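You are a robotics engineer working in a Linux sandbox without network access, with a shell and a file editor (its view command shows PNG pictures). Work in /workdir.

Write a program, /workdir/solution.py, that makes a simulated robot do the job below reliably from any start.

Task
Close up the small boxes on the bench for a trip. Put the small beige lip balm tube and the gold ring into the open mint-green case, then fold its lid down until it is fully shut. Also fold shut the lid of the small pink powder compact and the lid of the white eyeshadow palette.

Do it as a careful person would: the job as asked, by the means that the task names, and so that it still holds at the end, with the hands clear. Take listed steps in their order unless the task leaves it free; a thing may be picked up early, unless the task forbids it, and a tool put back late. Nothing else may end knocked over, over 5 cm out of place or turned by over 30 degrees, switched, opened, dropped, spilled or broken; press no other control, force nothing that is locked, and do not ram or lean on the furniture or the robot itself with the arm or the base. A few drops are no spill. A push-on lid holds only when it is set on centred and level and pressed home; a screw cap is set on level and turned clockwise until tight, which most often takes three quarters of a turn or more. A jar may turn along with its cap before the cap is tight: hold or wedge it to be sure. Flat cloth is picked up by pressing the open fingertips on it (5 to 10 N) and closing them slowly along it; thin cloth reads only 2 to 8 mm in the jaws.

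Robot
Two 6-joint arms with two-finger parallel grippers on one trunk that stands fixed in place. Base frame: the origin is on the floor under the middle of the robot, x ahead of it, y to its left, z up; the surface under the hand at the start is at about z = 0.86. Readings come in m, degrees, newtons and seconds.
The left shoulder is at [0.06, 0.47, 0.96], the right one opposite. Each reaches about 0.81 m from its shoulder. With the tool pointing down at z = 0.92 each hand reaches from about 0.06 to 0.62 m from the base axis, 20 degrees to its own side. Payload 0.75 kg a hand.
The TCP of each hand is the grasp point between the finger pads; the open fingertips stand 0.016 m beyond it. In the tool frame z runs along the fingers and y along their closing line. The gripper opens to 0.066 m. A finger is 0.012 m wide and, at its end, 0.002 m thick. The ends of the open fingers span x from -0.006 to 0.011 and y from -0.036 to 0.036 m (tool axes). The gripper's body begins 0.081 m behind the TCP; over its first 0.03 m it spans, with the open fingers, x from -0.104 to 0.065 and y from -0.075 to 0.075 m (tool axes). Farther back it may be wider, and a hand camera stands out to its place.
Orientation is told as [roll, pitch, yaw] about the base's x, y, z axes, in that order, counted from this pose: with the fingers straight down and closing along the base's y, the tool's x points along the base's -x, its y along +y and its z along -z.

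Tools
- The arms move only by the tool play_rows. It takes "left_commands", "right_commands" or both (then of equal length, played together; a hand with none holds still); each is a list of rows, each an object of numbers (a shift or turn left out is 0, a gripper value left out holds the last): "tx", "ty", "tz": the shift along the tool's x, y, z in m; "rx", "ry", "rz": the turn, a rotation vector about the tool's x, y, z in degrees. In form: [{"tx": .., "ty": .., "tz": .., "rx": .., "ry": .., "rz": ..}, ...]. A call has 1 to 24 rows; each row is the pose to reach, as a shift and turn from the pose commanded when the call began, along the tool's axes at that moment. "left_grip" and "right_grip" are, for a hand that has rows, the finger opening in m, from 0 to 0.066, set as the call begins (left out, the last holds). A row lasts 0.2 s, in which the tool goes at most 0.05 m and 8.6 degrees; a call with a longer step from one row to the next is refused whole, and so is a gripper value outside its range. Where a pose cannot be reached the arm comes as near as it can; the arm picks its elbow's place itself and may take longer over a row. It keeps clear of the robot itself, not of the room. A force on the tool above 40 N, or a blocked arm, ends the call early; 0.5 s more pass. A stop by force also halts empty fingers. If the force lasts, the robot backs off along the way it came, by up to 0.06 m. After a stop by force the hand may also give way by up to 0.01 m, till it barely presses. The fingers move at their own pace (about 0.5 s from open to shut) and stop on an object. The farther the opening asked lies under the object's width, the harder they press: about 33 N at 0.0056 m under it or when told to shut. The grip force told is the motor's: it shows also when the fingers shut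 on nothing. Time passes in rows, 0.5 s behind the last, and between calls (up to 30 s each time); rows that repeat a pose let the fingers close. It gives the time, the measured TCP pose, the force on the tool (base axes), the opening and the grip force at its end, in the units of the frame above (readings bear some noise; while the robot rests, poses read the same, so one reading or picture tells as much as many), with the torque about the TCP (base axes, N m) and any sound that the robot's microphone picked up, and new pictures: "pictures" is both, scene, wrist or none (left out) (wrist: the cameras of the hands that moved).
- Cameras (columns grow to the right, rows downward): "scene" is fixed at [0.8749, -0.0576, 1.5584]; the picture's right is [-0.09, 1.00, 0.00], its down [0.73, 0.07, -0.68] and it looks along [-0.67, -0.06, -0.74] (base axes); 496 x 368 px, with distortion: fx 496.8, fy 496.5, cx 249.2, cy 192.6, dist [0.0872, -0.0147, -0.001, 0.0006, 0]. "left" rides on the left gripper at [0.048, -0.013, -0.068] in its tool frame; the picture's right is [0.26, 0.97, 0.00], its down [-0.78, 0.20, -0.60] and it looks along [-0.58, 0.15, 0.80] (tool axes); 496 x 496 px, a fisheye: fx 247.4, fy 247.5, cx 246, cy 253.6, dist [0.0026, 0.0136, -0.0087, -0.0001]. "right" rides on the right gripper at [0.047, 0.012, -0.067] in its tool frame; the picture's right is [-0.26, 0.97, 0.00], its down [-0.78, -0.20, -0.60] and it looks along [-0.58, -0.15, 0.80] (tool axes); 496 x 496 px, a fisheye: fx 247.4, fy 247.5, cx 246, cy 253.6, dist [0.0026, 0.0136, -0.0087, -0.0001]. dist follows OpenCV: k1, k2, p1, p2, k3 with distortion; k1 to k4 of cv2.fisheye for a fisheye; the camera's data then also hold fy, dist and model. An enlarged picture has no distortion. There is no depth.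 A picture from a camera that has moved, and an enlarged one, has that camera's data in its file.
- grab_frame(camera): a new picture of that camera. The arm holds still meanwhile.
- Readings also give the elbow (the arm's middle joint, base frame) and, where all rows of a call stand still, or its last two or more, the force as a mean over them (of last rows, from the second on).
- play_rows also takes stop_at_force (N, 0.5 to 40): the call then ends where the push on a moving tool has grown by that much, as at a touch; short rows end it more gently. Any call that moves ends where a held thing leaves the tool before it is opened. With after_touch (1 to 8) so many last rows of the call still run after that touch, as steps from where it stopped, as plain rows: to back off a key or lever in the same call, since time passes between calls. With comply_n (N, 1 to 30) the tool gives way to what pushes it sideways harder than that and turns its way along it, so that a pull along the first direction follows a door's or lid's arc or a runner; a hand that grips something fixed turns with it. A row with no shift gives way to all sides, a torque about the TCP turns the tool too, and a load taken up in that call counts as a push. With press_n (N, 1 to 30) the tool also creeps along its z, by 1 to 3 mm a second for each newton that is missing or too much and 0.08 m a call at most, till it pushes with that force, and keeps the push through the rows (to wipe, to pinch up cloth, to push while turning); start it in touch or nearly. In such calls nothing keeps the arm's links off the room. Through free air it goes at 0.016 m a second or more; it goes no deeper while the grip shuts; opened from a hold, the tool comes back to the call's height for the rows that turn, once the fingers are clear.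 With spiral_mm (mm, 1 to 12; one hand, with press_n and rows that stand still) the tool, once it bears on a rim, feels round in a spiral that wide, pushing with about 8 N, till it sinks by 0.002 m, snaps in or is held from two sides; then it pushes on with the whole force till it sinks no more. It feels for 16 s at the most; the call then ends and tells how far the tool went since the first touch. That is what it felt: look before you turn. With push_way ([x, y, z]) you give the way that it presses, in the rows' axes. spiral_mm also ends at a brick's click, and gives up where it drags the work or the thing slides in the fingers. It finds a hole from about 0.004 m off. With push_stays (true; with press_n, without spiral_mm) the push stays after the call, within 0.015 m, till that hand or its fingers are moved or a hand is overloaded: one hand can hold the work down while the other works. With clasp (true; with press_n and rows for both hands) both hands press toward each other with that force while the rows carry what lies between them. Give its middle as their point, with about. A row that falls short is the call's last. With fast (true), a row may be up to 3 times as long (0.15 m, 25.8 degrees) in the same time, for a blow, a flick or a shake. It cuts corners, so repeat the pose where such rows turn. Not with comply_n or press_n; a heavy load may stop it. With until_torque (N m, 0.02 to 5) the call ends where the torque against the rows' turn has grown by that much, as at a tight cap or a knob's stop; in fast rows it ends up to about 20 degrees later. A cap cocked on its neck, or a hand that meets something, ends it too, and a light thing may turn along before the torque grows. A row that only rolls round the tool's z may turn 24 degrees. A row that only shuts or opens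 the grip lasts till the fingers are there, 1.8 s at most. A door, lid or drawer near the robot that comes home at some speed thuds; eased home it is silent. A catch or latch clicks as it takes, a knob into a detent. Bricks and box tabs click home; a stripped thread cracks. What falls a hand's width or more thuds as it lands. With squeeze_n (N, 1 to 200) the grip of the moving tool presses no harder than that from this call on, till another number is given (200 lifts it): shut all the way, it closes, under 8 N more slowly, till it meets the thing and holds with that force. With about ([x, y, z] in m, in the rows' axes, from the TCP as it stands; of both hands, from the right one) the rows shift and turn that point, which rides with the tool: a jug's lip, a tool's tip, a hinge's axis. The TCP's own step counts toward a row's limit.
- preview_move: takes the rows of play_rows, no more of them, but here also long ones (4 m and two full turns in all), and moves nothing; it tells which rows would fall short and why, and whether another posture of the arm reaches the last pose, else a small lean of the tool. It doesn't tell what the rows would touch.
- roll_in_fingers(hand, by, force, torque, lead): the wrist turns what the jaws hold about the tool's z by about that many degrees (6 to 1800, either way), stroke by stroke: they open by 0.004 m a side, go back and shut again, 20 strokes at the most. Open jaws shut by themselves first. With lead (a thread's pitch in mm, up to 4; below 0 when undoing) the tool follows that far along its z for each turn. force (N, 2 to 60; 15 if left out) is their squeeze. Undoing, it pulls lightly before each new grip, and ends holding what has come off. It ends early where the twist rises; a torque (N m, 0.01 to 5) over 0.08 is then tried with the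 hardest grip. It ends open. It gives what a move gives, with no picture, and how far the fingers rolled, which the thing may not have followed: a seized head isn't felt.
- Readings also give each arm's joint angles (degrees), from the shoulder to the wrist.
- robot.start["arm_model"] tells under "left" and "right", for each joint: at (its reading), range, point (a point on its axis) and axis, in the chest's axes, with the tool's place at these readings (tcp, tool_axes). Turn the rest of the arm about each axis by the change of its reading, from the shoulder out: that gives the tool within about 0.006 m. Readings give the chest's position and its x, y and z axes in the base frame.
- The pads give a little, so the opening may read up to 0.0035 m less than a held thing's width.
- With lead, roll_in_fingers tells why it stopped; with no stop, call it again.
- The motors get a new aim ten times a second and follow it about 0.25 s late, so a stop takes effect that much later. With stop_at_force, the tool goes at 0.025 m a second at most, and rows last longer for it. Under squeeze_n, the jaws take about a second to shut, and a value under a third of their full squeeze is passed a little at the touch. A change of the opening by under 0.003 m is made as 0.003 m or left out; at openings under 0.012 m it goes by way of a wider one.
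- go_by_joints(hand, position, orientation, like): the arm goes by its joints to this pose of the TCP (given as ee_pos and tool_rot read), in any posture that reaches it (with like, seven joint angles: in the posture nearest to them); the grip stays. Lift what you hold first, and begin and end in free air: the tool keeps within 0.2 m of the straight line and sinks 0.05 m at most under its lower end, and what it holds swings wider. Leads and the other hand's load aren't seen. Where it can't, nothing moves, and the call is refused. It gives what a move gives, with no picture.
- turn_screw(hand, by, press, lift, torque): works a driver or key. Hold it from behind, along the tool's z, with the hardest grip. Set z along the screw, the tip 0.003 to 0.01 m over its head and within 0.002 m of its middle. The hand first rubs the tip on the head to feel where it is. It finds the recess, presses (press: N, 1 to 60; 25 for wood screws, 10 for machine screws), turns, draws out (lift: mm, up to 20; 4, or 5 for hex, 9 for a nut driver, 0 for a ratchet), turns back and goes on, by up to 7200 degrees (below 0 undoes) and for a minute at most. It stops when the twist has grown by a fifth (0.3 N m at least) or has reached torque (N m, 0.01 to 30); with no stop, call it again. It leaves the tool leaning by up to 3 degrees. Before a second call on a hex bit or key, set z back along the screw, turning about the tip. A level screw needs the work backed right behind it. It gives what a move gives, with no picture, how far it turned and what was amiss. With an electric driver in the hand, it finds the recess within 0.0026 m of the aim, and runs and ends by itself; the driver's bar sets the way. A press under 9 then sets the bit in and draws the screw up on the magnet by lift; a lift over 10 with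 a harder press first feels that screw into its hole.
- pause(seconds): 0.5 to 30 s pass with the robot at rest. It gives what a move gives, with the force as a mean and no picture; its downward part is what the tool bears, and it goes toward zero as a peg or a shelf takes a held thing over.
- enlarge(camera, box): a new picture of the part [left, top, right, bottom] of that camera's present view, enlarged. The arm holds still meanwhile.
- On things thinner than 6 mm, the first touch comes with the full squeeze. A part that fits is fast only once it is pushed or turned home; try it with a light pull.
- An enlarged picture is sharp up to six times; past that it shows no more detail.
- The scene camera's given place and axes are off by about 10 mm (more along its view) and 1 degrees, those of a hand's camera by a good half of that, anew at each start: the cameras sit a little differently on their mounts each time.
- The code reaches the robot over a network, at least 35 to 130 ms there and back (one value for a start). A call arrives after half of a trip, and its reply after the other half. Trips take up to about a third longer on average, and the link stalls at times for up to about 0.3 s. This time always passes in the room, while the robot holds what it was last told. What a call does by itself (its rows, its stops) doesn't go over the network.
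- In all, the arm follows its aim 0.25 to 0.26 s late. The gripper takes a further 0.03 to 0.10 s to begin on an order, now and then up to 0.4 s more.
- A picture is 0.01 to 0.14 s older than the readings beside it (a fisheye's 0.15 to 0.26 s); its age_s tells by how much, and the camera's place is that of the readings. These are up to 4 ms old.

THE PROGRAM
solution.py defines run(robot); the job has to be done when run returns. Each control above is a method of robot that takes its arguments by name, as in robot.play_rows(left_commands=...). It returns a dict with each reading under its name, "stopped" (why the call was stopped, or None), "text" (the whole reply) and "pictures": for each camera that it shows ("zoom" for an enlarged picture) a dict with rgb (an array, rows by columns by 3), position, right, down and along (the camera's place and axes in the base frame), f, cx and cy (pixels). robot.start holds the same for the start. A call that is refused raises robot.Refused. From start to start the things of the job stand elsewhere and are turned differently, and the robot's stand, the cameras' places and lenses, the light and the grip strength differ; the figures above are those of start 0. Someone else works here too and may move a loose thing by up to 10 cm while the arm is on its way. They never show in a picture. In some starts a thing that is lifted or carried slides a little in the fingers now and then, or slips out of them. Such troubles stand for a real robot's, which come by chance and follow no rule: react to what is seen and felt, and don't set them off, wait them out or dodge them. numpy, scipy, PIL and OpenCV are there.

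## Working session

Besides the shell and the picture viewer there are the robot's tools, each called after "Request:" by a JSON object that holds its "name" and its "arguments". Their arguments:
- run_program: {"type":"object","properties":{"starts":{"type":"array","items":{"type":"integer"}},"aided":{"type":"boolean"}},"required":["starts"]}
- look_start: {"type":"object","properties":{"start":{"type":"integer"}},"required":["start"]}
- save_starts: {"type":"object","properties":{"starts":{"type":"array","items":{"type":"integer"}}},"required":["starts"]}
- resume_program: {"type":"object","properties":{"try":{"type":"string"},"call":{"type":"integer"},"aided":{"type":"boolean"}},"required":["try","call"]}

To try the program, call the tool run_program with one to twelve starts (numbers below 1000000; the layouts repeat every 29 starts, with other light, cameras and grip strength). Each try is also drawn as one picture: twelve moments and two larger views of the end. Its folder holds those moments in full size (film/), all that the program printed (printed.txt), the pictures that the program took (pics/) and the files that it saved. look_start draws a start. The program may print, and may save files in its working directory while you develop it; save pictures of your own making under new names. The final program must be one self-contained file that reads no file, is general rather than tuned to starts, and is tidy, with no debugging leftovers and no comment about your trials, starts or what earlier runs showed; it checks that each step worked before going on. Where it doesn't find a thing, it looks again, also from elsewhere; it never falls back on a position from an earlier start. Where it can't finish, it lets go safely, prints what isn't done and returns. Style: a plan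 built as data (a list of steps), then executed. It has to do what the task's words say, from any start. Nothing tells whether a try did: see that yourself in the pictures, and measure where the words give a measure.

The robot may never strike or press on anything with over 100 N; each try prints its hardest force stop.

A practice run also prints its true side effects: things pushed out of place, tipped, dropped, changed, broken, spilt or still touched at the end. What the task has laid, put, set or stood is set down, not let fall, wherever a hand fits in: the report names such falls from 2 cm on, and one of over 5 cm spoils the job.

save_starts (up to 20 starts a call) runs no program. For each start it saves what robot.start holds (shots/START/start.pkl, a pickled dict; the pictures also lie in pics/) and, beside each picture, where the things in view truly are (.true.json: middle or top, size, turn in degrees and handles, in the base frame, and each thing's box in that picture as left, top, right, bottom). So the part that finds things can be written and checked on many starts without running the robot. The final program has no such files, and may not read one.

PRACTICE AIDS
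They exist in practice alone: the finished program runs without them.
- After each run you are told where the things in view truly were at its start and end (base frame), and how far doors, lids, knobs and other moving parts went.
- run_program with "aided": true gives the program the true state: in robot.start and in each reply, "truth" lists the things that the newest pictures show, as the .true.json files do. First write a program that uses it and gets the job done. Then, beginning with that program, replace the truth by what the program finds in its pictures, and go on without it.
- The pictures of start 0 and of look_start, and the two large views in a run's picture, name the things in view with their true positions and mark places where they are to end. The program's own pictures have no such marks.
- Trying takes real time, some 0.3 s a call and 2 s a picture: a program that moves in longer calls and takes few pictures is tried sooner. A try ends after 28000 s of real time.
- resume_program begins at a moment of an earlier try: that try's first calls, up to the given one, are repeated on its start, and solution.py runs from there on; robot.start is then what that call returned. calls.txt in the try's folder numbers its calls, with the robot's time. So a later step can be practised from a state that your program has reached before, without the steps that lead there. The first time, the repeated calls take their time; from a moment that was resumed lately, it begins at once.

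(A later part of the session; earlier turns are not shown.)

View /workdir/dev/m1.png

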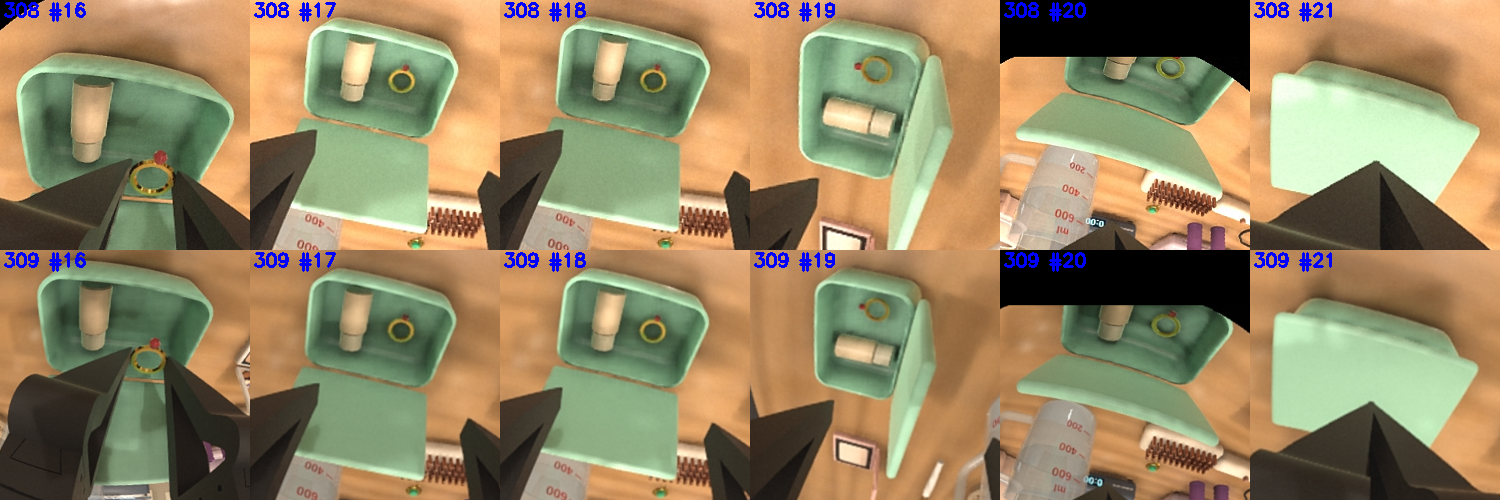

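View /workdir/dev/m2.png

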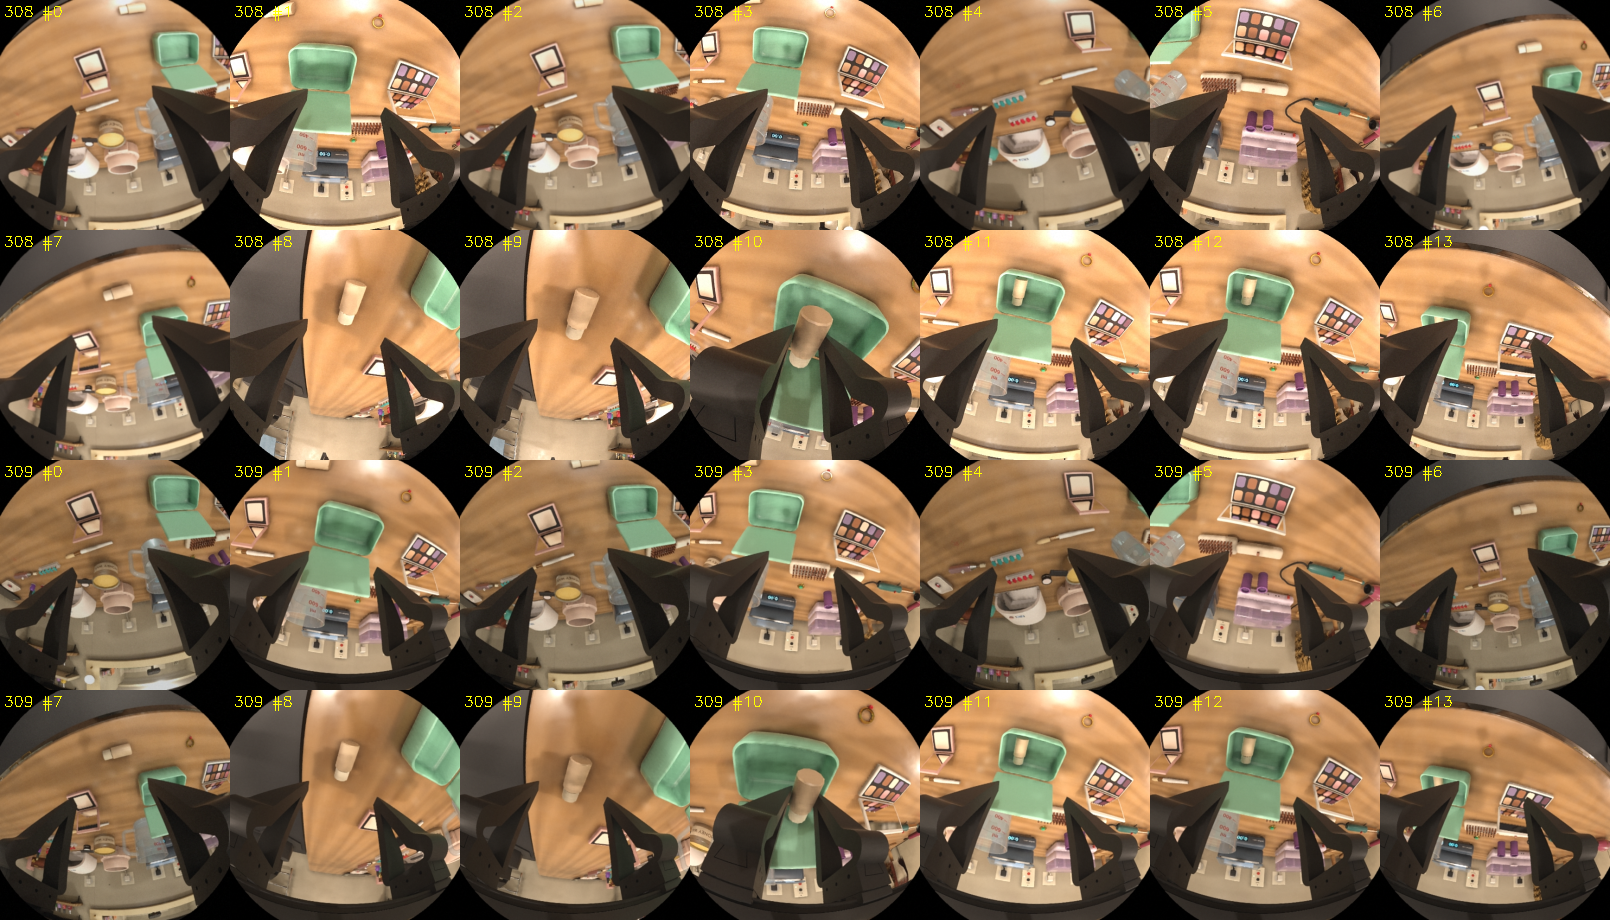

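Request:
{"name": "run_program", "arguments": {"starts": [312,313,314,315,316,317,318,319,320,321,322,323]}}

```text
start 312: the program ran to its end; ended at 345 s after 213 calls; force stops 0; side effects: none; picture: runs/032_start312/film.png
truly, at the start (base frame, m): lip balm tube middle [0.4, -0.132, 0.87], turned -90.0 degrees; denture case middle [0.5, -0.05, 0.88], turned -90.0 degrees; ring middle [0.408, 0.03, 0.863], turned -90.0 degrees; denture case lid middle [0.548, -0.05, 0.938], turned to 100.0 degrees (shut 0.0, open 105.0); pink powder compact lid middle [0.539, -0.25, 0.901], turned to 100.0 degrees (shut 0.0, open 115.0); white eyeshadow palette lid middle [0.544, 0.15, 0.905], turned to 100.0 degrees (shut 0.0, open 115.0); eyeshadow palette middle [0.5, 0.15, 0.865], turned -90.0 degrees; powder compact middle [0.5, -0.25, 0.865], turned -90.0 degrees; straightening brush middle [0.65, 0.125, 0.877], turned -84.0 degrees
truly, at the end (base frame, m): denture case middle [0.492, -0.056, 0.88], turned -90.0 degrees; denture case lid middle [0.491, -0.056, 0.904], turned to -0.0 degrees (shut 0.0, open 105.0); pink powder compact lid middle [0.493, -0.251, 0.873], turned to -0.0 degrees (shut 0.0, open 115.0); white eyeshadow palette lid middle [0.497, 0.149, 0.873], turned to -0.0 degrees (shut 0.0, open 115.0); powder compact middle [0.494, -0.251, 0.865], turned -88.0 degrees; eyeshadow palette middle [0.498, 0.149, 0.865], turned -88.0 degrees; curling wand middle [0.645, 0.485, 0.877], turned 93.0 degrees
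truly, parts that move: denture case lid turns from 0 (shut) to 105 (open) degrees: 100 at the start, -0 to 100.1 on the way, -0 at the end; pink powder compact lid turns from 0 (shut) to 115 (open) degrees: 100 at the start, -0 to 100.6 on the way, -0 at the end; white eyeshadow palette lid turns from 0 (shut) to 115 (open) degrees: 100 at the start, -0 to 100 on the way, -0 at the end; ultrasonic start button slides from 0 (shut) to 3 (open) mm: -0 at the start, -0 to -0 on the way, -0 at the end; straightening brush switch slides from 0 (shut) to 12 (open) mm: 0 at the start, 0 to 0 on the way, 0 at the end; curling wand switch slides from 0 (shut) to 12 (open) mm: -0 at the start, -0 to -0 on the way, -0 at the end; ultrasonic cleaner lid turns from 0 (shut) to 100 (open) degrees: -0 at the start, -0 to -0 on the way, -0 at the end; wax warmer dial turns from 0 (shut) to 140 (open) degrees: 0 at the start, 0 to 0 on the way, 0 at the end
All done.

start 313: the program ran to its end; ended at 335 s after 207 calls; force stops 0; side effects: none; picture: runs/032_start313/film.png
truly, at the start (base frame, m): lip balm tube middle [0.3, -0.082, 0.87], turned -90.0 degrees; denture case middle [0.4, 0.0, 0.88], turned -90.0 degrees; ring middle [0.308, 0.08, 0.863], turned -90.0 degrees; denture case lid middle [0.448, 0.0, 0.938], turned to 100.0 degrees (shut 0.0, open 105.0); pink powder compact lid middle [0.439, -0.2, 0.901], turned to 100.0 degrees (shut 0.0, open 115.0); white eyeshadow palette lid middle [0.444, 0.2, 0.905], turned to 100.0 degrees (shut 0.0, open 115.0); powder compact middle [0.4, -0.2, 0.865], turned -90.0 degrees; eyeshadow palette middle [0.4, 0.2, 0.865], turned -90.0 degrees; straightening brush middle [0.55, 0.175, 0.877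], turned -84.0 degrees; straightening brush switch middle [0.544, 0.23, 0.89], slid to 0.0 (shut 0.0, open 0.012); measuring jug middle [0.568, -0.071, 0.925], turned -120.0 degrees; gel brush middle [0.525, -0.245, 0.865], turned -86.0 degrees; honey wax tin middle [0.621, -0.244, 0.89], turned -110.0 degrees; pendant middle [0.655, 0.11, 0.864], turned 82.0 degrees
truly, at the end (base frame, m): denture case middle [0.4, -0.005, 0.88], turned -90.0 degrees; denture case lid middle [0.399, -0.005, 0.904], turned to -0.0 degrees (shut 0.0, open 105.0); pink powder compact lid middle [0.393, -0.2, 0.873], turned to -0.0 degrees (shut 0.0, open 115.0); white eyeshadow palette lid middle [0.397, 0.199, 0.873], turned to -0.0 degrees (shut 0.0, open 115.0); powder compact middle [0.394, -0.2, 0.865], turned -89.0 degrees; eyeshadow palette middle [0.398, 0.199, 0.865], turned -90.0 degrees; nail tip stand middle [0.55, -0.42, 0.873], turned -90.0 degrees; curling wand middle [0.545, 0.535, 0.877], turned 93.0 degrees; buffing bit middle [0.553, -0.505, 0.871], turned to 0.0 degrees (shut 0.0, open 360.0); nail buffer middle [0.539, -0.585, 0.872], turned 80.0 degrees; gel brush middle [0.525, -0.245, 0.865], turned -86.0 degrees; straightening brush switch middle [0.544, 0.23, 0.89], slid to 0.0 (shut 0.0, open 0.012); nail tip stand middle [0.64, -0.41, 0.873], turned -86.0 degrees; nail polish cap middle [0.63, -0.61, 0.919], turned -74.0 degrees; nail polish cap middle [0.66, -0.56, 0.919], turned -91.0 degrees; straightening brush middle [0.55, 0.175, 0.877], turned -84.0 degrees
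truly, parts that move: denture case lid turns from 0 (shut) to 105 (open) degrees: 100 at the start, -0 to 100.1 on the way, -0 at the end; pink powder compact lid turns from 0 (shut) to 115 (open) degrees: 100 at the start, -0 to 100 on the way, -0 at the end; white eyeshadow palette lid turns from 0 (shut) to 115 (open) degrees: 100 at the start, -0 to 100 on the way, -0 at the end; straightening brush switch slides from 0 (shut) to 12 (open) mm: 0 at the start, 0 to 0 on the way, 0 at the end; ultrasonic start button slides from 0 (shut) to 3 (open) mm: -0 at the start, -0 to -0 on the way, -0 at the end; curling wand switch slides from 0 (shut) to 12 (open) mm: -0 at the start, -0 to -0 on the way, -0 at the end; buffing bit turns from 0 (shut) to 360 (open) degrees: 0 at the start, 0 to 0 on the way, 0 at the end; wax warmer dial turns from 0 (shut) to 140 (open) degrees: 0 at the start, 0 to 0 on the way, 0 at the end
All done.

start 314: the program ran to its end; ended at 337 s after 203 calls; force stops 0; side effects: none; picture: runs/032_start314/film.png
truly, at the start (base frame, m): lip balm tube middle [0.35, -0.132, 0.87], turned -90.0 degrees; denture case middle [0.45, -0.05, 0.88], turned -90.0 degrees; ring middle [0.358, 0.03, 0.863], turned -90.0 degrees; denture case lid middle [0.498, -0.05, 0.938], turned to 100.0 degrees (shut 0.0, open 105.0); pink powder compact lid middle [0.489, -0.25, 0.901], turned to 100.0 degrees (shut 0.0, open 115.0); white eyeshadow palette lid middle [0.494, 0.15, 0.905], turned to 100.0 degrees (shut 0.0, open 115.0); powder compact middle [0.45, -0.25, 0.865], turned -90.0 degrees; eyeshadow palette middle [0.45, 0.15, 0.865], turned -90.0 degrees; measuring jug middle [0.618, -0.12, 0.925], turned -120.0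 degrees; gel brush middle [0.575, -0.295, 0.865], turned -86.0 degrees; straightening brush switch middle [0.594, 0.18, 0.89], slid to 0.0 (shut 0.0, open 0.012); straightening brush middle [0.599, 0.125, 0.877], turned -84.0 degrees; honey wax tin middle [0.671, -0.294, 0.89], turned -110.0 degrees
truly, at the end (base frame, m): denture case middle [0.45, -0.048, 0.88], turned -88.0 degrees; denture case lid middle [0.449, -0.048, 0.904], turned to -0.0 degrees (shut 0.0, open 105.0); pink powder compact lid middle [0.442, -0.25, 0.873], turned to -0.0 degrees (shut 0.0, open 115.0); white eyeshadow palette lid middle [0.441, 0.148, 0.873], turned to -0.0 degrees (shut 0.0, open 115.0); powder compact middle [0.443, -0.25, 0.865], turned -89.0 degrees; curling wand middle [0.595, 0.485, 0.877], turned 93.0 degrees; eyeshadow palette middle [0.442, 0.148, 0.865], turned -91.0 degrees; nail tip stand middle [0.6, -0.47, 0.873], turned -90.0 degrees; gel brush middle [0.575, -0.295, 0.865], turned -86.0 degrees; buffing bit middle [0.603, -0.555, 0.871], turned to 0.0 degrees (shut 0.0, open 360.0); nail buffer middle [0.589, -0.635, 0.872], turned 80.0 degrees; straightening brush switch middle [0.594, 0.18, 0.89], slid to 0.0 (shut 0.0, open 0.012)
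truly, parts that move: denture case lid turns from 0 (shut) to 105 (open) degrees: 100 at the start, -0 to 100.1 on the way, -0 at the end; pink powder compact lid turns from 0 (shut) to 115 (open) degrees: 100 at the start, -0 to 100.9 on the way, -0 at the end; white eyeshadow palette lid turns from 0 (shut) to 115 (open) degrees: 100 at the start, -0 to 100.3 on the way, -0 at the end; straightening brush switch slides from 0 (shut) to 12 (open) mm: 0 at the start, 0 to 0 on the way, 0 at the end; curling wand switch slides from 0 (shut) to 12 (open) mm: -0 at the start, -0 to -0 on the way, -0 at the end; buffing bit turns from 0 (shut) to 360 (open) degrees: 0 at the start, 0 to 0 on the way, 0 at the end; nail buffer switch slides from 0 (shut) to 12 (open) mm: 0 at the start, 0 to 0 on the way, 0 at the end; wax warmer dial turns from 0 (shut) to 140 (open) degrees: 0 at the start, 0 to 0 on the way, 0 at the end
All done.

start 315: the program ran to its end; ended at 368 s after 221 calls; force stops 0; side effects: none; picture: runs/032_start315/film.png
truly, at the start (base frame, m): lip balm tube middle [0.35, -0.132, 0.87], turned -90.0 degrees; denture case middle [0.45, -0.05, 0.88], turned -90.0 degrees; ring middle [0.358, 0.03, 0.863], turned -90.0 degrees; denture case lid middle [0.498, -0.05, 0.938], turned to 100.0 degrees (shut 0.0, open 105.0); pink powder compact lid middle [0.489, -0.25, 0.901], turned to 100.0 degrees (shut 0.0, open 115.0); white eyeshadow palette lid middle [0.494, 0.15, 0.905], turned to 100.0 degrees (shut 0.0, open 115.0); powder compact middle [0.45, -0.25, 0.865], turned -90.0 degrees; eyeshadow palette middle [0.45, 0.15, 0.865], turned -90.0 degrees; gel brush middle [0.575, -0.295, 0.865], turned -86.0 degrees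; measuring jug middle [0.618, -0.12, 0.925], turned -120.0 degrees; straightening brush switch middle [0.594, 0.18, 0.89], slid to 0.0 (shut 0.0, open 0.012); straightening brush middle [0.599, 0.125, 0.877], turned -84.0 degrees
truly, at the end (base frame, m): denture case middle [0.451, -0.048, 0.88], turned -91.0 degrees; denture case lid middle [0.45, -0.048, 0.904], turned to -0.0 degrees (shut 0.0, open 105.0); pink powder compact lid middle [0.441, -0.249, 0.873], turned to -0.0 degrees (shut 0.0, open 115.0); white eyeshadow palette lid middle [0.445, 0.151, 0.873], turned to -0.0 degrees (shut 0.0, open 115.0); powder compact middle [0.442, -0.249, 0.865], turned -89.0 degrees; curling wand middle [0.595, 0.485, 0.877], turned 93.0 degrees; gel brush middle [0.575, -0.295, 0.865], turned -86.0 degrees; eyeshadow palette middle [0.446, 0.151, 0.865], turned -88.0 degrees; nail tip stand middle [0.6, -0.47, 0.873], turned -90.0 degrees; buffing bit middle [0.603, -0.555, 0.871], turned to 0.0 degrees (shut 0.0, open 360.0); nail buffer middle [0.589, -0.635, 0.872], turned 80.0 degrees
truly, parts that move: denture case lid turns from 0 (shut) to 105 (open) degrees: 100 at the start, -0 to 100.1 on the way, -0 at the end; pink powder compact lid turns from 0 (shut) to 115 (open) degrees: 100 at the start, -0 to 100 on the way, -0 at the end; white eyeshadow palette lid turns from 0 (shut) to 115 (open) degrees: 100 at the start, -0 to 100 on the way, -0 at the end; straightening brush switch slides from 0 (shut) to 12 (open) mm: 0 at the start, 0 to 0 on the way, 0 at the end; curling wand switch slides from 0 (shut) to 12 (open) mm: -0 at the start, -0 to -0 on the way, -0 at the end; ultrasonic start button slides from 0 (shut) to 3 (open) mm: -0 at the start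, -0 to -0 on the way, -0 at the end; buffing bit turns from 0 (shut) to 360 (open) degrees: 0 at the start, 0 to 0 on the way, 0 at the end; nail buffer switch slides from 0 (shut) to 12 (open) mm: 0 at the start, 0 to 0 on the way, 0 at the end
shut the powder compact: the pink powder compact is not where it was
All done.

start 316: the program ran to its end; ended at 377 s after 227 calls; force stops 0; side effects: none; picture: runs/032_start316/film.png
truly, at the start (base frame, m): lip balm tube middle [0.25, -0.082, 0.87], turned -90.0 degrees; denture case middle [0.35, 0.0, 0.88], turned -90.0 degrees; ring middle [0.258, 0.08, 0.863], turned -90.0 degrees; denture case lid middle [0.398, 0.0, 0.938], turned to 100.0 degrees (shut 0.0, open 105.0); pink powder compact lid middle [0.389, -0.2, 0.901], turned to 100.0 degrees (shut 0.0, open 115.0); white eyeshadow palette lid middle [0.394, 0.2, 0.905], turned to 100.0 degrees (shut 0.0, open 115.0); powder compact middle [0.35, -0.2, 0.865], turned -90.0 degrees; eyeshadow palette middle [0.35, 0.2, 0.865], turned -90.0 degrees; measuring jug middle [0.518, -0.07, 0.925], turned -120.0 degrees; gel brush middle [0.475, -0.245, 0.865], turned -86.0 degrees; straightening brush middle [0.499, 0.175, 0.877], turned -84.0 degrees; straightening brush switch middle [0.494, 0.23, 0.89], slid to 0.0 (shut 0.0, open 0.012); honey wax tin middle [0.571, -0.244, 0.89], turned -110.0 degrees; pendant middle [0.605, 0.11, 0.864], turned 82.0 degrees; nail gel pot middle [0.63, -0.325, 0.871], turned -90.0 degrees; heated roller middle [0.6, 0.27, 0.891], turned -90.0 degrees
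truly, at the end (base frame, m): denture case middle [0.35, 0.0, 0.88], turned -90.0 degrees; denture case lid middle [0.349, 0.0, 0.904], turned to -0.0 degrees (shut 0.0, open 105.0); pink powder compact lid middle [0.348, -0.202, 0.873], turned to -0.0 degrees (shut 0.0, open 115.0); white eyeshadow palette lid middle [0.348, 0.202, 0.873], turned to -0.0 degrees (shut 0.0, open 115.0); nail tip stand middle [0.5, -0.42, 0.873], turned -90.0 degrees; eyeshadow palette middle [0.349, 0.202, 0.865], turned -90.0 degrees; curling wand middle [0.495, 0.535, 0.877], turned 93.0 degrees; powder compact middle [0.349, -0.202, 0.865], turned -88.0 degrees; buffing bit middle [0.503, -0.505, 0.871], turned to 0.0 degrees (shut 0.0, open 360.0); nail buffer middle [0.489, -0.585, 0.872], turned 80.0 degrees; straightening brush switch middle [0.494, 0.23, 0.89], slid to 0.0 (shut 0.0, open 0.012); gel brush middle [0.475, -0.245, 0.865], turned -86.0 degrees; nail tip stand middle [0.59, -0.41, 0.873], turned -86.0 degrees; nail polish cap middle [0.58, -0.61, 0.919], turned -74.0 degrees; nail polish cap middle [0.61, -0.56, 0.919], turned -91.0 degrees; straightening brush middle [0.499, 0.175, 0.877], turned -84.0 degrees
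truly, parts that move: denture case lid turns from 0 (shut) to 105 (open) degrees: 100 at the start, -0 to 100.1 on the way, -0 at the end; pink powder compact lid turns from 0 (shut) to 115 (open) degrees: 100 at the start, -0 to 100 on the way, -0 at the end; white eyeshadow palette lid turns from 0 (shut) to 115 (open) degrees: 100 at the start, -0 to 100 on the way, -0 at the end; straightening brush switch slides from 0 (shut) to 12 (open) mm: 0 at the start, 0 to 0 on the way, 0 at the end; ultrasonic start button slides from 0 (shut) to 3 (open) mm: -0 at the start, -0 to -0 on the way, -0 at the end; buffing bit turns from 0 (shut) to 360 (open) degrees: 0 at the start, 0 to 0 on the way, 0 at the end; nail buffer switch slides from 0 (shut) to 12 (open) mm: 0 at the start, 0 to 0 on the way, 0 at the end; curling wand switch slides from 0 (shut) to 12 (open) mm: -0 at the start, -0 to -0 on the way, -0 at the end
All done.

start 317: the program ran to its end; ended at 314 s after 206 calls; force stops 0; side effects: none; picture: runs/032_start317/film.png
truly, at the start (base frame, m): lip balm tube middle [0.35, -0.032, 0.87], turned -90.0 degrees; denture case middle [0.45, 0.05, 0.88], turned -90.0 degrees; ring middle [0.358, 0.13, 0.863], turned -90.0 degrees; denture case lid middle [0.498, 0.05, 0.938], turned to 100.0 degrees (shut 0.0, open 105.0); pink powder compact lid middle [0.489, -0.15, 0.901], turned to 100.0 degrees (shut 0.0, open 115.0); white eyeshadow palette lid middle [0.494, 0.25, 0.905], turned to 100.0 degrees (shut 0.0, open 115.0); eyeshadow palette middle [0.45, 0.25, 0.865], turned -90.0 degrees; powder compact middle [0.45, -0.15, 0.865], turned -90.0 degrees; straightening brush middle [0.599, 0.225, 0.877], turned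 -84.0 degrees; measuring jug middle [0.618, -0.02, 0.925], turned -120.0 degrees; gel brush middle [0.575, -0.195, 0.865], turned -86.0 degrees
truly, at the end (base frame, m): denture case middle [0.45, 0.051, 0.88], turned -87.0 degrees; denture case lid middle [0.449, 0.051, 0.904], turned to -0.0 degrees (shut 0.0, open 105.0); pink powder compact lid middle [0.441, -0.152, 0.873], turned to -0.0 degrees (shut 0.0, open 115.0); white eyeshadow palette lid middle [0.443, 0.251, 0.873], turned to -0.0 degrees (shut 0.0, open 115.0); eyeshadow palette middle [0.444, 0.251, 0.865], turned -92.0 degrees; powder compact middle [0.442, -0.152, 0.865], turned -88.0 degrees; straightening brush switch middle [0.594, 0.28, 0.89], slid to 0.0 (shut 0.0, open 0.012); buffing bit middle [0.603, -0.455, 0.871], turned to 0.0 degrees (shut 0.0, open 360.0); nail tip stand middle [0.6, -0.37, 0.873], turned -90.0 degrees; curling wand middle [0.595, 0.585, 0.877], turned 93.0 degrees; nail buffer middle [0.589, -0.535, 0.872], turned 80.0 degrees; gel brush middle [0.575, -0.195, 0.865], turned -86.0 degrees; straightening brush middle [0.599, 0.225, 0.877], turned -84.0 degrees
truly, parts that move: denture case lid turns from 0 (shut) to 105 (open) degrees: 100 at the start, -0 to 100.1 on the way, -0 at the end; pink powder compact lid turns from 0 (shut) to 115 (open) degrees: 100 at the start, -0 to 100.6 on the way, -0 at the end; white eyeshadow palette lid turns from 0 (shut) to 115 (open) degrees: 100 at the start, -0 to 100.5 on the way, -0 at the end; buffing bit turns from 0 (shut) to 360 (open) degrees: 0 at the start, 0 to 0 on the way, 0 at the end; nail buffer switch slides from 0 (shut) to 12 (open) mm: 0 at the start, 0 to 0 on the way, 0 at the end; ultrasonic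 cleaner lid turns from 0 (shut) to 100 (open) degrees: -0 at the start, -0 to -0 on the way, -0 at the end; ultrasonic start button slides from 0 (shut) to 3 (open) mm: -0 at the start, -0 to -0 on the way, -0 at the end; straightening brush switch slides from 0 (shut) to 12 (open) mm: 0 at the start, 0 to 0 on the way, 0 at the end
All done.

start 318: the program ran to its end; ended at 355 s after 221 calls; force stops 0; side effects: none; picture: runs/032_start318/film.png
truly, at the start (base frame, m): lip balm tube middle [0.25, -0.132, 0.87], turned -90.0 degrees; denture case middle [0.35, -0.05, 0.88], turned -90.0 degrees; ring middle [0.258, 0.03, 0.863], turned -90.0 degrees; denture case lid middle [0.398, -0.05, 0.938], turned to 100.0 degrees (shut 0.0, open 105.0); pink powder compact lid middle [0.389, -0.25, 0.901], turned to 100.0 degrees (shut 0.0, open 115.0); white eyeshadow palette lid middle [0.394, 0.15, 0.905], turned to 100.0 degrees (shut 0.0, open 115.0); powder compact middle [0.35, -0.25, 0.865], turned -90.0 degrees; eyeshadow palette middle [0.35, 0.15, 0.865], turned -90.0 degrees; measuring jug middle [0.518, -0.121, 0.925], turned -120.0 degrees; gel brush middle [0.475, -0.295, 0.865], turned -86.0 degrees; straightening brush middle [0.5, 0.125, 0.877], turned -84.0 degrees; straightening brush switch middle [0.494, 0.18, 0.89], slid to 0.0 (shut 0.0, open 0.012); honey wax tin middle [0.571, -0.294, 0.89], turned -110.0 degrees; pendant middle [0.605, 0.06, 0.864], turned 82.0 degrees; heated roller middle [0.62, 0.17, 0.891], turned -90.0 degrees; heated roller middle [0.6, 0.22, 0.891], turned -90.0 degrees
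truly, at the end (base frame, m): denture case middle [0.348, -0.05, 0.88], turned -89.0 degrees; denture case lid middle [0.347, -0.05, 0.904], turned to -0.0 degrees (shut 0.0, open 105.0); pink powder compact lid middle [0.349, -0.252, 0.873], turned to -0.0 degrees (shut 0.0, open 115.0); white eyeshadow palette lid middle [0.348, 0.148, 0.873], turned to -0.0 degrees (shut 0.0, open 115.0); powder compact middle [0.35, -0.252, 0.865], turned -89.0 degrees; curling wand middle [0.495, 0.485, 0.877], turned 93.0 degrees; nail tip stand middle [0.5, -0.47, 0.873], turned -90.0 degrees; gel brush middle [0.475, -0.295, 0.865], turned -86.0 degrees; buffing bit middle [0.503, -0.555, 0.871], turned to 0.0 degrees (shut 0.0, open 360.0); eyeshadow palette middle [0.349, 0.148, 0.865], turned -90.0 degrees; nail buffer middle [0.489, -0.635, 0.872], turned 80.0 degrees; straightening brush switch middle [0.494, 0.18, 0.89], slid to 0.0 (shut 0.0, open 0.012); nail tip stand middle [0.59, -0.46, 0.873], turned -86.0 degrees; honey wax tin middle [0.571, -0.294, 0.89], turned -110.0 degrees; nail polish cap middle [0.61, -0.61, 0.919], turned -91.0 degrees; nail gel pot middle [0.63, -0.375, 0.871], turned -90.0 degrees
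truly, parts that move: denture case lid turns from 0 (shut) to 105 (open) degrees: 100 at the start, -0 to 100.1 on the way, -0 at the end; pink powder compact lid turns from 0 (shut) to 115 (open) degrees: 100 at the start, -0 to 100 on the way, -0 at the end; white eyeshadow palette lid turns from 0 (shut) to 115 (open) degrees: 100 at the start, -0 to 100.7 on the way, -0 at the end; straightening brush switch slides from 0 (shut) to 12 (open) mm: 0 at the start, 0 to 0 on the way, 0 at the end; ultrasonic start button slides from 0 (shut) to 3 (open) mm: -0 at the start, -0 to -0 on the way, -0 at the end; curling wand switch slides from 0 (shut) to 12 (open) mm: -0 at the start, -0 to -0 on the way, -0 at the end; buffing bit turns from 0 (shut) to 360 (open) degrees: 0 at the start, 0 to 0 on the way, 0 at the end; nail buffer switch slides from 0 (shut) to 12 (open) mm: 0 at the start, 0 to 0 on the way, 0 at the end
put the ring into the case: the gold ring is not where it was
All done.

start 319: the program ran to its end; ended at 383 s after 219 calls; force stops 0; side effects: none; picture: runs/032_start319/film.png
truly, at the start (base frame, m): lip balm tube middle [0.4, -0.182, 0.87], turned -90.0 degrees; denture case middle [0.5, -0.1, 0.88], turned -90.0 degrees; ring middle [0.408, -0.02, 0.863], turned -90.0 degrees; denture case lid middle [0.548, -0.1, 0.938], turned to 100.0 degrees (shut 0.0, open 105.0); pink powder compact lid middle [0.539, -0.3, 0.901], turned to 100.0 degrees (shut 0.0, open 115.0); white eyeshadow palette lid middle [0.544, 0.1, 0.905], turned to 100.0 degrees (shut 0.0, open 115.0); eyeshadow palette middle [0.5, 0.1, 0.865], turned -90.0 degrees; powder compact middle [0.5, -0.3, 0.865], turned -90.0 degrees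; measuring jug middle [0.668, -0.17, 0.925], turned -120.0 degrees; straightening brush middle [0.649, 0.075, 0.877], turned -84.0 degrees; gel brush middle [0.625, -0.345, 0.865], turned -86.0 degrees
truly, at the end (base frame, m): denture case middle [0.498, -0.102, 0.88], turned -91.0 degrees; denture case lid middle [0.497, -0.102, 0.904], turned to -0.0 degrees (shut 0.0, open 105.0); pink powder compact lid middle [0.485, -0.302, 0.873], turned to -0.0 degrees (shut 0.0, open 115.0); white eyeshadow palette lid middle [0.497, 0.101, 0.873], turned to -0.0 degrees (shut 0.0, open 115.0); powder compact middle [0.486, -0.302, 0.865], turned -88.0 degrees; curling wand middle [0.645, 0.435, 0.877], turned 93.0 degrees; gel brush middle [0.625, -0.345, 0.865], turned -86.0 degrees
truly, parts that move: denture case lid turns from 0 (shut) to 105 (open) degrees: 100 at the start, -0 to 100.1 on the way, -0 at the end; pink powder compact lid turns from 0 (shut) to 115 (open) degrees: 100 at the start, -0 to 100 on the way, -0 at the end; white eyeshadow palette lid turns from 0 (shut) to 115 (open) degrees: 100 at the start, -0 to 100 on the way, -0 at the end; curling wand switch slides from 0 (shut) to 12 (open) mm: -0 at the start, -0 to -0 on the way, -0 at the end; straightening brush switch slides from 0 (shut) to 12 (open) mm: 0 at the start, 0 to 0 on the way, 0 at the end; ultrasonic cleaner lid turns from 0 (shut) to 100 (open) degrees: -0 at the start, -0 to -0 on the way, -0 at the end; ultrasonic start button slides from 0 (shut) to 3 (open) mm: -0 at the start, -0 to -0 on the way, -0 at the end; buffing bit turns from 0 (shut) to 360 (open) degrees: 0 at the start, 0 to 0 on the way, 0 at the end
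All done.

start 320: the program ran to its end; ended at 289 s after 200 calls; force stops 0; side effects: none; picture: runs/032_start320/film.png
truly, at the start (base frame, m): lip balm tube middle [0.25, -0.182, 0.87], turned -90.0 degrees; denture case middle [0.35, -0.1, 0.88], turned -90.0 degrees; ring middle [0.258, -0.02, 0.863], turned -90.0 degrees; denture case lid middle [0.398, -0.1, 0.938], turned to 100.0 degrees (shut 0.0, open 105.0); pink powder compact lid middle [0.389, -0.3, 0.901], turned to 100.0 degrees (shut 0.0, open 115.0); white eyeshadow palette lid middle [0.394, 0.1, 0.905], turned to 100.0 degrees (shut 0.0, open 115.0); gel brush middle [0.475, -0.345, 0.865], turned -86.0 degrees; eyeshadow palette middle [0.35, 0.1, 0.865], turned -90.0 degrees; powder compact middle [0.35, -0.3, 0.865], turned -90.0 degrees; nail tip stand middle [0.5, -0.52, 0.873], turned -90.0 degrees; honey wax tin middle [0.571, -0.344, 0.89], turned -110.0 degrees; straightening brush middle [0.499, 0.075, 0.877], turned -84.0 degrees; nail tip stand middle [0.59, -0.51, 0.873], turned -86.0 degrees; nail gel pot middle [0.63, -0.425, 0.871], turned -90.0 degrees; buffing bit middle [0.503, -0.605, 0.871], turned to 0.0 degrees (shut 0.0, open 360.0); measuring jug middle [0.518, -0.171, 0.925], turned -120.0 degrees
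truly, at the end (base frame, m): denture case middle [0.347, -0.103, 0.88], turned -90.0 degrees; denture case lid middle [0.346, -0.103, 0.904], turned to -0.0 degrees (shut 0.0, open 105.0); pink powder compact lid middle [0.342, -0.3, 0.873], turned to -0.0 degrees (shut 0.0, open 115.0); white eyeshadow palette lid middle [0.343, 0.099, 0.873], turned to -0.0 degrees (shut 0.0, open 115.0); powder compact middle [0.343, -0.3, 0.865], turned -89.0 degrees; gel brush middle [0.475, -0.345, 0.865], turned -86.0 degrees; curling wand middle [0.495, 0.435, 0.877], turned 93.0 degrees; nail tip stand middle [0.5, -0.52, 0.873], turned -90.0 degrees; buffing bit middle [0.503, -0.605, 0.871], turned to 0.0 degrees (shut 0.0, open 360.0); honey wax tin middle [0.571, -0.344, 0.89], turned -110.0 degrees; nail tip stand middle [0.59, -0.51, 0.873], turned -86.0 degrees; measuring jug middle [0.518, -0.171, 0.925], turned -120.0 degrees; eyeshadow palette middle [0.344, 0.099, 0.865], turned -91.0 degrees; nail buffer middle [0.489, -0.685, 0.872], turned 80.0 degrees; nail gel pot middle [0.63, -0.425, 0.871], turned -90.0 degrees; straightening brush switch middle [0.494, 0.13, 0.89], slid to 0.0 (shut 0.0, open 0.012)
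truly, parts that move: denture case lid turns from 0 (shut) to 105 (open) degrees: 100 at the start, -0 to 100.1 on the way, -0 at the end; pink powder compact lid turns from 0 (shut) to 115 (open) degrees: 100 at the start, -0 to 100 on the way, -0 at the end; white eyeshadow palette lid turns from 0 (shut) to 115 (open) degrees: 100 at the start, -0 to 100 on the way, -0 at the end; buffing bit turns from 0 (shut) to 360 (open) degrees: 0 at the start, 0 to 0 on the way, 0 at the end; wax warmer dial turns from 0 (shut) to 140 (open) degrees: 0 at the start, 0 to 0 on the way, 0 at the end; ultrasonic start button slides from 0 (shut) to 3 (open) mm: -0 at the start, -0 to -0 on the way, -0 at the end; straightening brush switch slides from 0 (shut) to 12 (open) mm: 0 at the start, 0 to 0 on the way, 0 at the end; roller heater switch slides from 0 (shut) to 12 (open) mm: 0 at the start, 0 to 0 on the way, 0 at the end
All done.

start 321: the program ran to its end; ended at 365 s after 229 calls; force stops 0; side effects: none; picture: runs/032_start321/film.png
truly, at the start (base frame, m): lip balm tube middle [0.25, -0.082, 0.87], turned -90.0 degrees; denture case middle [0.35, 0.0, 0.88], turned -90.0 degrees; ring middle [0.258, 0.08, 0.863], turned -90.0 degrees; denture case lid middle [0.398, 0.0, 0.938], turned to 100.0 degrees (shut 0.0, open 105.0); pink powder compact lid middle [0.389, -0.2, 0.901], turned to 100.0 degrees (shut 0.0, open 115.0); white eyeshadow palette lid middle [0.394, 0.2, 0.905], turned to 100.0 degrees (shut 0.0, open 115.0); eyeshadow palette middle [0.35, 0.2, 0.865], turned -90.0 degrees; powder compact middle [0.35, -0.2, 0.865], turned -90.0 degrees; measuring jug middle [0.518, -0.07, 0.925], turned -120.0 degrees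; straightening brush middle [0.499, 0.175, 0.877], turned -84.0 degrees; gel brush middle [0.475, -0.245, 0.865], turned -86.0 degrees; honey wax tin middle [0.571, -0.244, 0.89], turned -110.0 degrees; pendant middle [0.605, 0.11, 0.864], turned 82.0 degrees; heated roller middle [0.62, 0.22, 0.891], turned -90.0 degrees; heated roller middle [0.6, 0.27, 0.891], turned -90.0 degrees
truly, at the end (base frame, m): denture case middle [0.35, 0.001, 0.88], turned -90.0 degrees; denture case lid middle [0.349, 0.001, 0.904], turned to -0.0 degrees (shut 0.0, open 105.0); pink powder compact lid middle [0.346, -0.201, 0.873], turned to -0.0 degrees (shut 0.0, open 115.0); white eyeshadow palette lid middle [0.349, 0.2, 0.873], turned to -0.0 degrees (shut 0.0, open 115.0); curling wand middle [0.495, 0.535, 0.877], turned 93.0 degrees; eyeshadow palette middle [0.35, 0.2, 0.865], turned -89.0 degrees; nail tip stand middle [0.5, -0.42, 0.873], turned -90.0 degrees; powder compact middle [0.347, -0.201, 0.865], turned -89.0 degrees; buffing bit middle [0.503, -0.505, 0.871], turned to 0.0 degrees (shut 0.0, open 360.0); straightening brush switch middle [0.494, 0.23, 0.89], slid to 0.0 (shut 0.0, open 0.012); nail buffer middle [0.489, -0.585, 0.872], turned 80.0 degrees; gel brush middle [0.475, -0.245, 0.865], turned -86.0 degrees; nail tip stand middle [0.59, -0.41, 0.873], turned -86.0 degrees; nail polish cap middle [0.58, -0.61, 0.919], turned -74.0 degrees; heated roller middle [0.6, 0.27, 0.891], turned -90.0 degrees; straightening brush middle [0.499, 0.175, 0.877], turned -84.0 degrees
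truly, parts that move: denture case lid turns from 0 (shut) to 105 (open) degrees: 100 at the start, -0 to 100.5 on the way, -0 at the end; pink powder compact lid turns from 0 (shut) to 115 (open) degrees: 100 at the start, -0 to 100 on the way, -0 at the end; white eyeshadow palette lid turns from 0 (shut) to 115 (open) degrees: 100 at the start, -0 to 100 on the way, -0 at the end; wax warmer dial turns from 0 (shut) to 140 (open) degrees: 0 at the start, 0 to 0 on the way, 0 at the end; straightening brush switch slides from 0 (shut) to 12 (open) mm: 0 at the start, 0 to 0 on the way, 0 at the end; buffing bit turns from 0 (shut) to 360 (open) degrees: 0 at the start, 0 to 0 on the way, 0 at the end; nail buffer switch slides from 0 (shut) to 12 (open) mm: 0 at the start, 0 to 0 on the way, 0 at the end; curling wand switch slides from 0 (shut) to 12 (open) mm: -0 at the start, -0 to -0 on the way, -0 at the end
All done.

start 322: the program ran to its end; ended at 375 s after 215 calls; force stops 0; side effects: none; picture: runs/032_start322/film.png
truly, at the start (base frame, m): lip balm tube middle [0.3, -0.082, 0.87], turned -90.0 degrees; denture case middle [0.4, 0.0, 0.88], turned -90.0 degrees; ring middle [0.308, 0.08, 0.863], turned -90.0 degrees; denture case lid middle [0.448, 0.0, 0.938], turned to 100.0 degrees (shut 0.0, open 105.0); pink powder compact lid middle [0.439, -0.2, 0.901], turned to 100.0 degrees (shut 0.0, open 115.0); white eyeshadow palette lid middle [0.444, 0.2, 0.905], turned to 100.0 degrees (shut 0.0, open 115.0); powder compact middle [0.4, -0.2, 0.865], turned -90.0 degrees; eyeshadow palette middle [0.4, 0.2, 0.865], turned -90.0 degrees; gel brush middle [0.525, -0.245, 0.865], turned -86.0 degrees; measuring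 jug middle [0.568, -0.071, 0.925], turned -120.0 degrees; straightening brush middle [0.55, 0.175, 0.877], turned -84.0 degrees; honey wax tin middle [0.621, -0.244, 0.89], turned -110.0 degrees; nail tip stand middle [0.55, -0.42, 0.873], turned -90.0 degrees; pendant middle [0.655, 0.11, 0.864], turned 82.0 degrees
truly, at the end (base frame, m): denture case middle [0.399, 0.001, 0.88], turned -90.0 degrees; denture case lid middle [0.398, 0.001, 0.904], turned to -0.0 degrees (shut 0.0, open 105.0); pink powder compact lid middle [0.397, -0.202, 0.873], turned to -0.0 degrees (shut 0.0, open 115.0); white eyeshadow palette lid middle [0.4, 0.2, 0.873], turned to -0.0 degrees (shut 0.0, open 115.0); powder compact middle [0.398, -0.202, 0.865], turned -89.0 degrees; eyeshadow palette middle [0.401, 0.2, 0.865], turned -91.0 degrees; curling wand middle [0.545, 0.535, 0.877], turned 93.0 degrees; nail tip stand middle [0.55, -0.42, 0.873], turned -90.0 degrees; buffing bit middle [0.553, -0.505, 0.871], turned to 0.0 degrees (shut 0.0, open 360.0); gel brush middle [0.525, -0.245, 0.865], turned -86.0 degrees; straightening brush switch middle [0.544, 0.23, 0.89], slid to 0.0 (shut 0.0, open 0.012); nail buffer middle [0.539, -0.585, 0.872], turned 80.0 degrees; nail tip stand middle [0.64, -0.41, 0.873], turned -86.0 degrees; nail polish cap middle [0.63, -0.61, 0.919], turned -74.0 degrees; straightening brush middle [0.55, 0.175, 0.877], turned -84.0 degrees
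truly, parts that move: denture case lid turns from 0 (shut) to 105 (open) degrees: 100 at the start, -0 to 100.1 on the way, -0 at the end; pink powder compact lid turns from 0 (shut) to 115 (open) degrees: 100 at the start, -0 to 100.4 on the way, -0 at the end; white eyeshadow palette lid turns from 0 (shut) to 115 (open) degrees: 100 at the start, -0 to 100 on the way, -0 at the end; ultrasonic start button slides from 0 (shut) to 3 (open) mm: -0 at the start, -0 to -0 on the way, -0 at the end; buffing bit turns from 0 (shut) to 360 (open) degrees: 0 at the start, 0 to 0 on the way, 0 at the end; nail buffer switch slides from 0 (shut) to 12 (open) mm: 0 at the start, 0 to 0 on the way, 0 at the end; straightening brush switch slides from 0 (shut) to 12 (open) mm: 0 at the start, 0 to 0 on the way, 0 at the end; ultrasonic cleaner lid turns from 0 (shut) to 100 (open) degrees: -0 at the start, -0 to -0 on the way, -0 at the end
All done.

start 323: the program ran to its end; ended at 324 s after 203 calls; force stops 0; side effects: none; picture: runs/032_start323/film.png
truly, at the start (base frame, m): lip balm tube middle [0.25, -0.082, 0.87], turned -90.0 degrees; denture case middle [0.35, 0.0, 0.88], turned -90.0 degrees; ring middle [0.258, 0.08, 0.863], turned -90.0 degrees; denture case lid middle [0.398, 0.0, 0.938], turned to 100.0 degrees (shut 0.0, open 105.0); pink powder compact lid middle [0.389, -0.2, 0.901], turned to 100.0 degrees (shut 0.0, open 115.0); white eyeshadow palette lid middle [0.394, 0.2, 0.905], turned to 100.0 degrees (shut 0.0, open 115.0); eyeshadow palette middle [0.35, 0.2, 0.865], turned -90.0 degrees; powder compact middle [0.35, -0.2, 0.865], turned -90.0 degrees; measuring jug middle [0.518, -0.07, 0.925], turned -120.0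 degrees; straightening brush middle [0.499, 0.175, 0.877], turned -84.0 degrees; straightening brush switch middle [0.494, 0.23, 0.89], slid to 0.0 (shut 0.0, open 0.012); gel brush middle [0.475, -0.245, 0.865], turned -86.0 degrees; honey wax tin middle [0.571, -0.244, 0.89], turned -110.0 degrees; pendant middle [0.605, 0.11, 0.864], turned 82.0 degrees; heated roller middle [0.62, 0.22, 0.891], turned -90.0 degrees; heated roller middle [0.6, 0.27, 0.891], turned -90.0 degrees
truly, at the end (base frame, m): denture case middle [0.352, -0.002, 0.88], turned -91.0 degrees; denture case lid middle [0.351, -0.002, 0.904], turned to -0.0 degrees (shut 0.0, open 105.0); pink powder compact lid middle [0.345, -0.198, 0.873], turned to -0.0 degrees (shut 0.0, open 115.0); white eyeshadow palette lid middle [0.346, 0.2, 0.873], turned to -0.0 degrees (shut 0.0, open 115.0); nail tip stand middle [0.5, -0.42, 0.873], turned -90.0 degrees; curling wand middle [0.495, 0.535, 0.877], turned 93.0 degrees; eyeshadow palette middle [0.347, 0.2, 0.865], turned -90.0 degrees; buffing bit middle [0.503, -0.505, 0.871], turned to 0.0 degrees (shut 0.0, open 360.0); powder compact middle [0.346, -0.198, 0.865], turned -89.0 degrees; nail buffer middle [0.489, -0.585, 0.872], turned 80.0 degrees; straightening brush switch middle [0.494, 0.23, 0.89], slid to 0.0 (shut 0.0, open 0.012); gel brush middle [0.475, -0.245, 0.865], turned -86.0 degrees; nail tip stand middle [0.59, -0.41, 0.873], turned -86.0 degrees; nail polish cap middle [0.58, -0.61, 0.919], turned -74.0 degrees; nail polish cap middle [0.61, -0.56, 0.919], turned -91.0 degrees; heated roller middle [0.6, 0.27, 0.891], turned -90.0 degrees
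truly, parts that move: denture case lid turns from 0 (shut) to 105 (open) degrees: 100 at the start, -0 to 100.1 on the way, -0 at the end; pink powder compact lid turns from 0 (shut) to 115 (open) degrees: 100 at the start, -0 to 100 on the way, -0 at the end; white eyeshadow palette lid turns from 0 (shut) to 115 (open) degrees: 100 at the start, -0 to 100 on the way, -0 at the end; straightening brush switch slides from 0 (shut) to 12 (open) mm: 0 at the start, 0 to 0 on the way, 0 at the end; curling wand switch slides from 0 (shut) to 12 (open) mm: -0 at the start, -0 to -0 on the way, -0 at the end; ultrasonic start button slides from 0 (shut) to 3 (open) mm: -0 at the start, -0 to -0 on the way, -0 at the end; buffing bit turns from 0 (shut) to 360 (open) degrees: 0 at the start, 0 to 0 on the way, 0 at the end; nail buffer switch slides from 0 (shut) to 12 (open) mm: 0 at the start, 0 to 0 on the way, 0 at the end
All done.
```

```bash
cd /workdir
cat > dev/inside3.py <<'E'
"""for tries of the clean file: the pictures just before the case's lid is touched (the repeated look before the hand turns along the hinge, and the one after)"""
import sys,glob,json,cv2,numpy as np
tiles=[]
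def crop(f,label):
    im=cv2.imread(f); b,g,r=np.moveaxis(im.astype(float)+4,2,0)
    m=np.uint8((g/r>1.15)&(g>90)&(g>b)); n,l,st,c=cv2.connectedComponentsWithStats(cv2.morphologyEx(m,cv2.MORPH_CLOSE,np.ones((9,9))))
    k=1+st[1:,4].argmax(); x,y,w,h=st[k,:4]; R=max(w,h)/2+22; s=125/R
    t=cv2.warpAffine(im,np.array([[s,0,125-s*(x+w/2)],[0,s,125-s*(y+h/2)]]),(250,250),flags=cv2.INTER_CUBIC)
    cv2.putText(t,label,(3,16),0,.6,(255,0,0),2); return t
for d in sorted(glob.glob('runs/'+sys.argv[1])):
    fs=[f for f in sorted(glob.glob(d+'/pics/*.png')) if '/000_' not in f]
    js=[json.load(open(f[:-3]+'json')) for f in fs]; P=np.array([j['position'] for j in js])
    rep=[i for i in range(1,len(fs)) if np.linalg.norm(P[i]-P[i-1])<0.012]
    i=[i for i in rep if i>=12][-1] if len([i for i in rep if 12<=i<=19])==0 else [i for i in rep if 12<=i<=19][-1]
    print(d,len(fs),rep,i)
    tiles+=[crop(fs[k],f'{d[-3:]} #{k}') for k in (i,i+1)]
while len(tiles)%6: tiles.append(tiles[0]*0)
cv2.imwrite('dev/m.png',np.vstack([np.hstack(tiles[i:i+6]) for i in range(0,len(tiles),6)]))
E
python3 dev/inside3.py '032*'
python3 - <<'E'
import glob,cv2,numpy as np
rows=[]
for s,a in ((315,18),(318,7)):
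    fs=[f for f in sorted(glob.glob(f'runs/032_start{s}/pics/*.png')) if '/000_' not in f]
    ims=[]
    for i in range(a,a+10):
        im=cv2.resize(cv2.imread(fs[i]),(300,300),interpolation=cv2.INTER_AREA); cv2.putText(im,f'{s} #{i}',(3,16),0,.5,(0,255,255),1); ims.append(im)
    rows+=[np.hstack(ims[:5]),np.hstack(ims[5:])]
cv2.imwrite('dev/m2.png',np.vstack(rows))
E
```

```text
runs/032_start312 28 [7, 13] 13
runs/032_start313 28 [7, 13] 13
runs/032_start314 30 [7, 13] 13
runs/032_start315 30 [7, 13] 13
runs/032_start316 33 [12] 12
runs/032_start317 29 [8, 14] 14Traceback (most recent call last):
  File "/workdir/dev/inside3.py", line 14, in <module>
    i=[i for i in rep if i>=12][-1] if len([i for i in rep if 12<=i<=19])==0 else [i for i in rep if 12<=i<=19][-1]
      ~~~~~~~~~~~~~~~~~~~~~~~~~^^^^
IndexError: list index out of range
```

View /workdir/dev/m.png

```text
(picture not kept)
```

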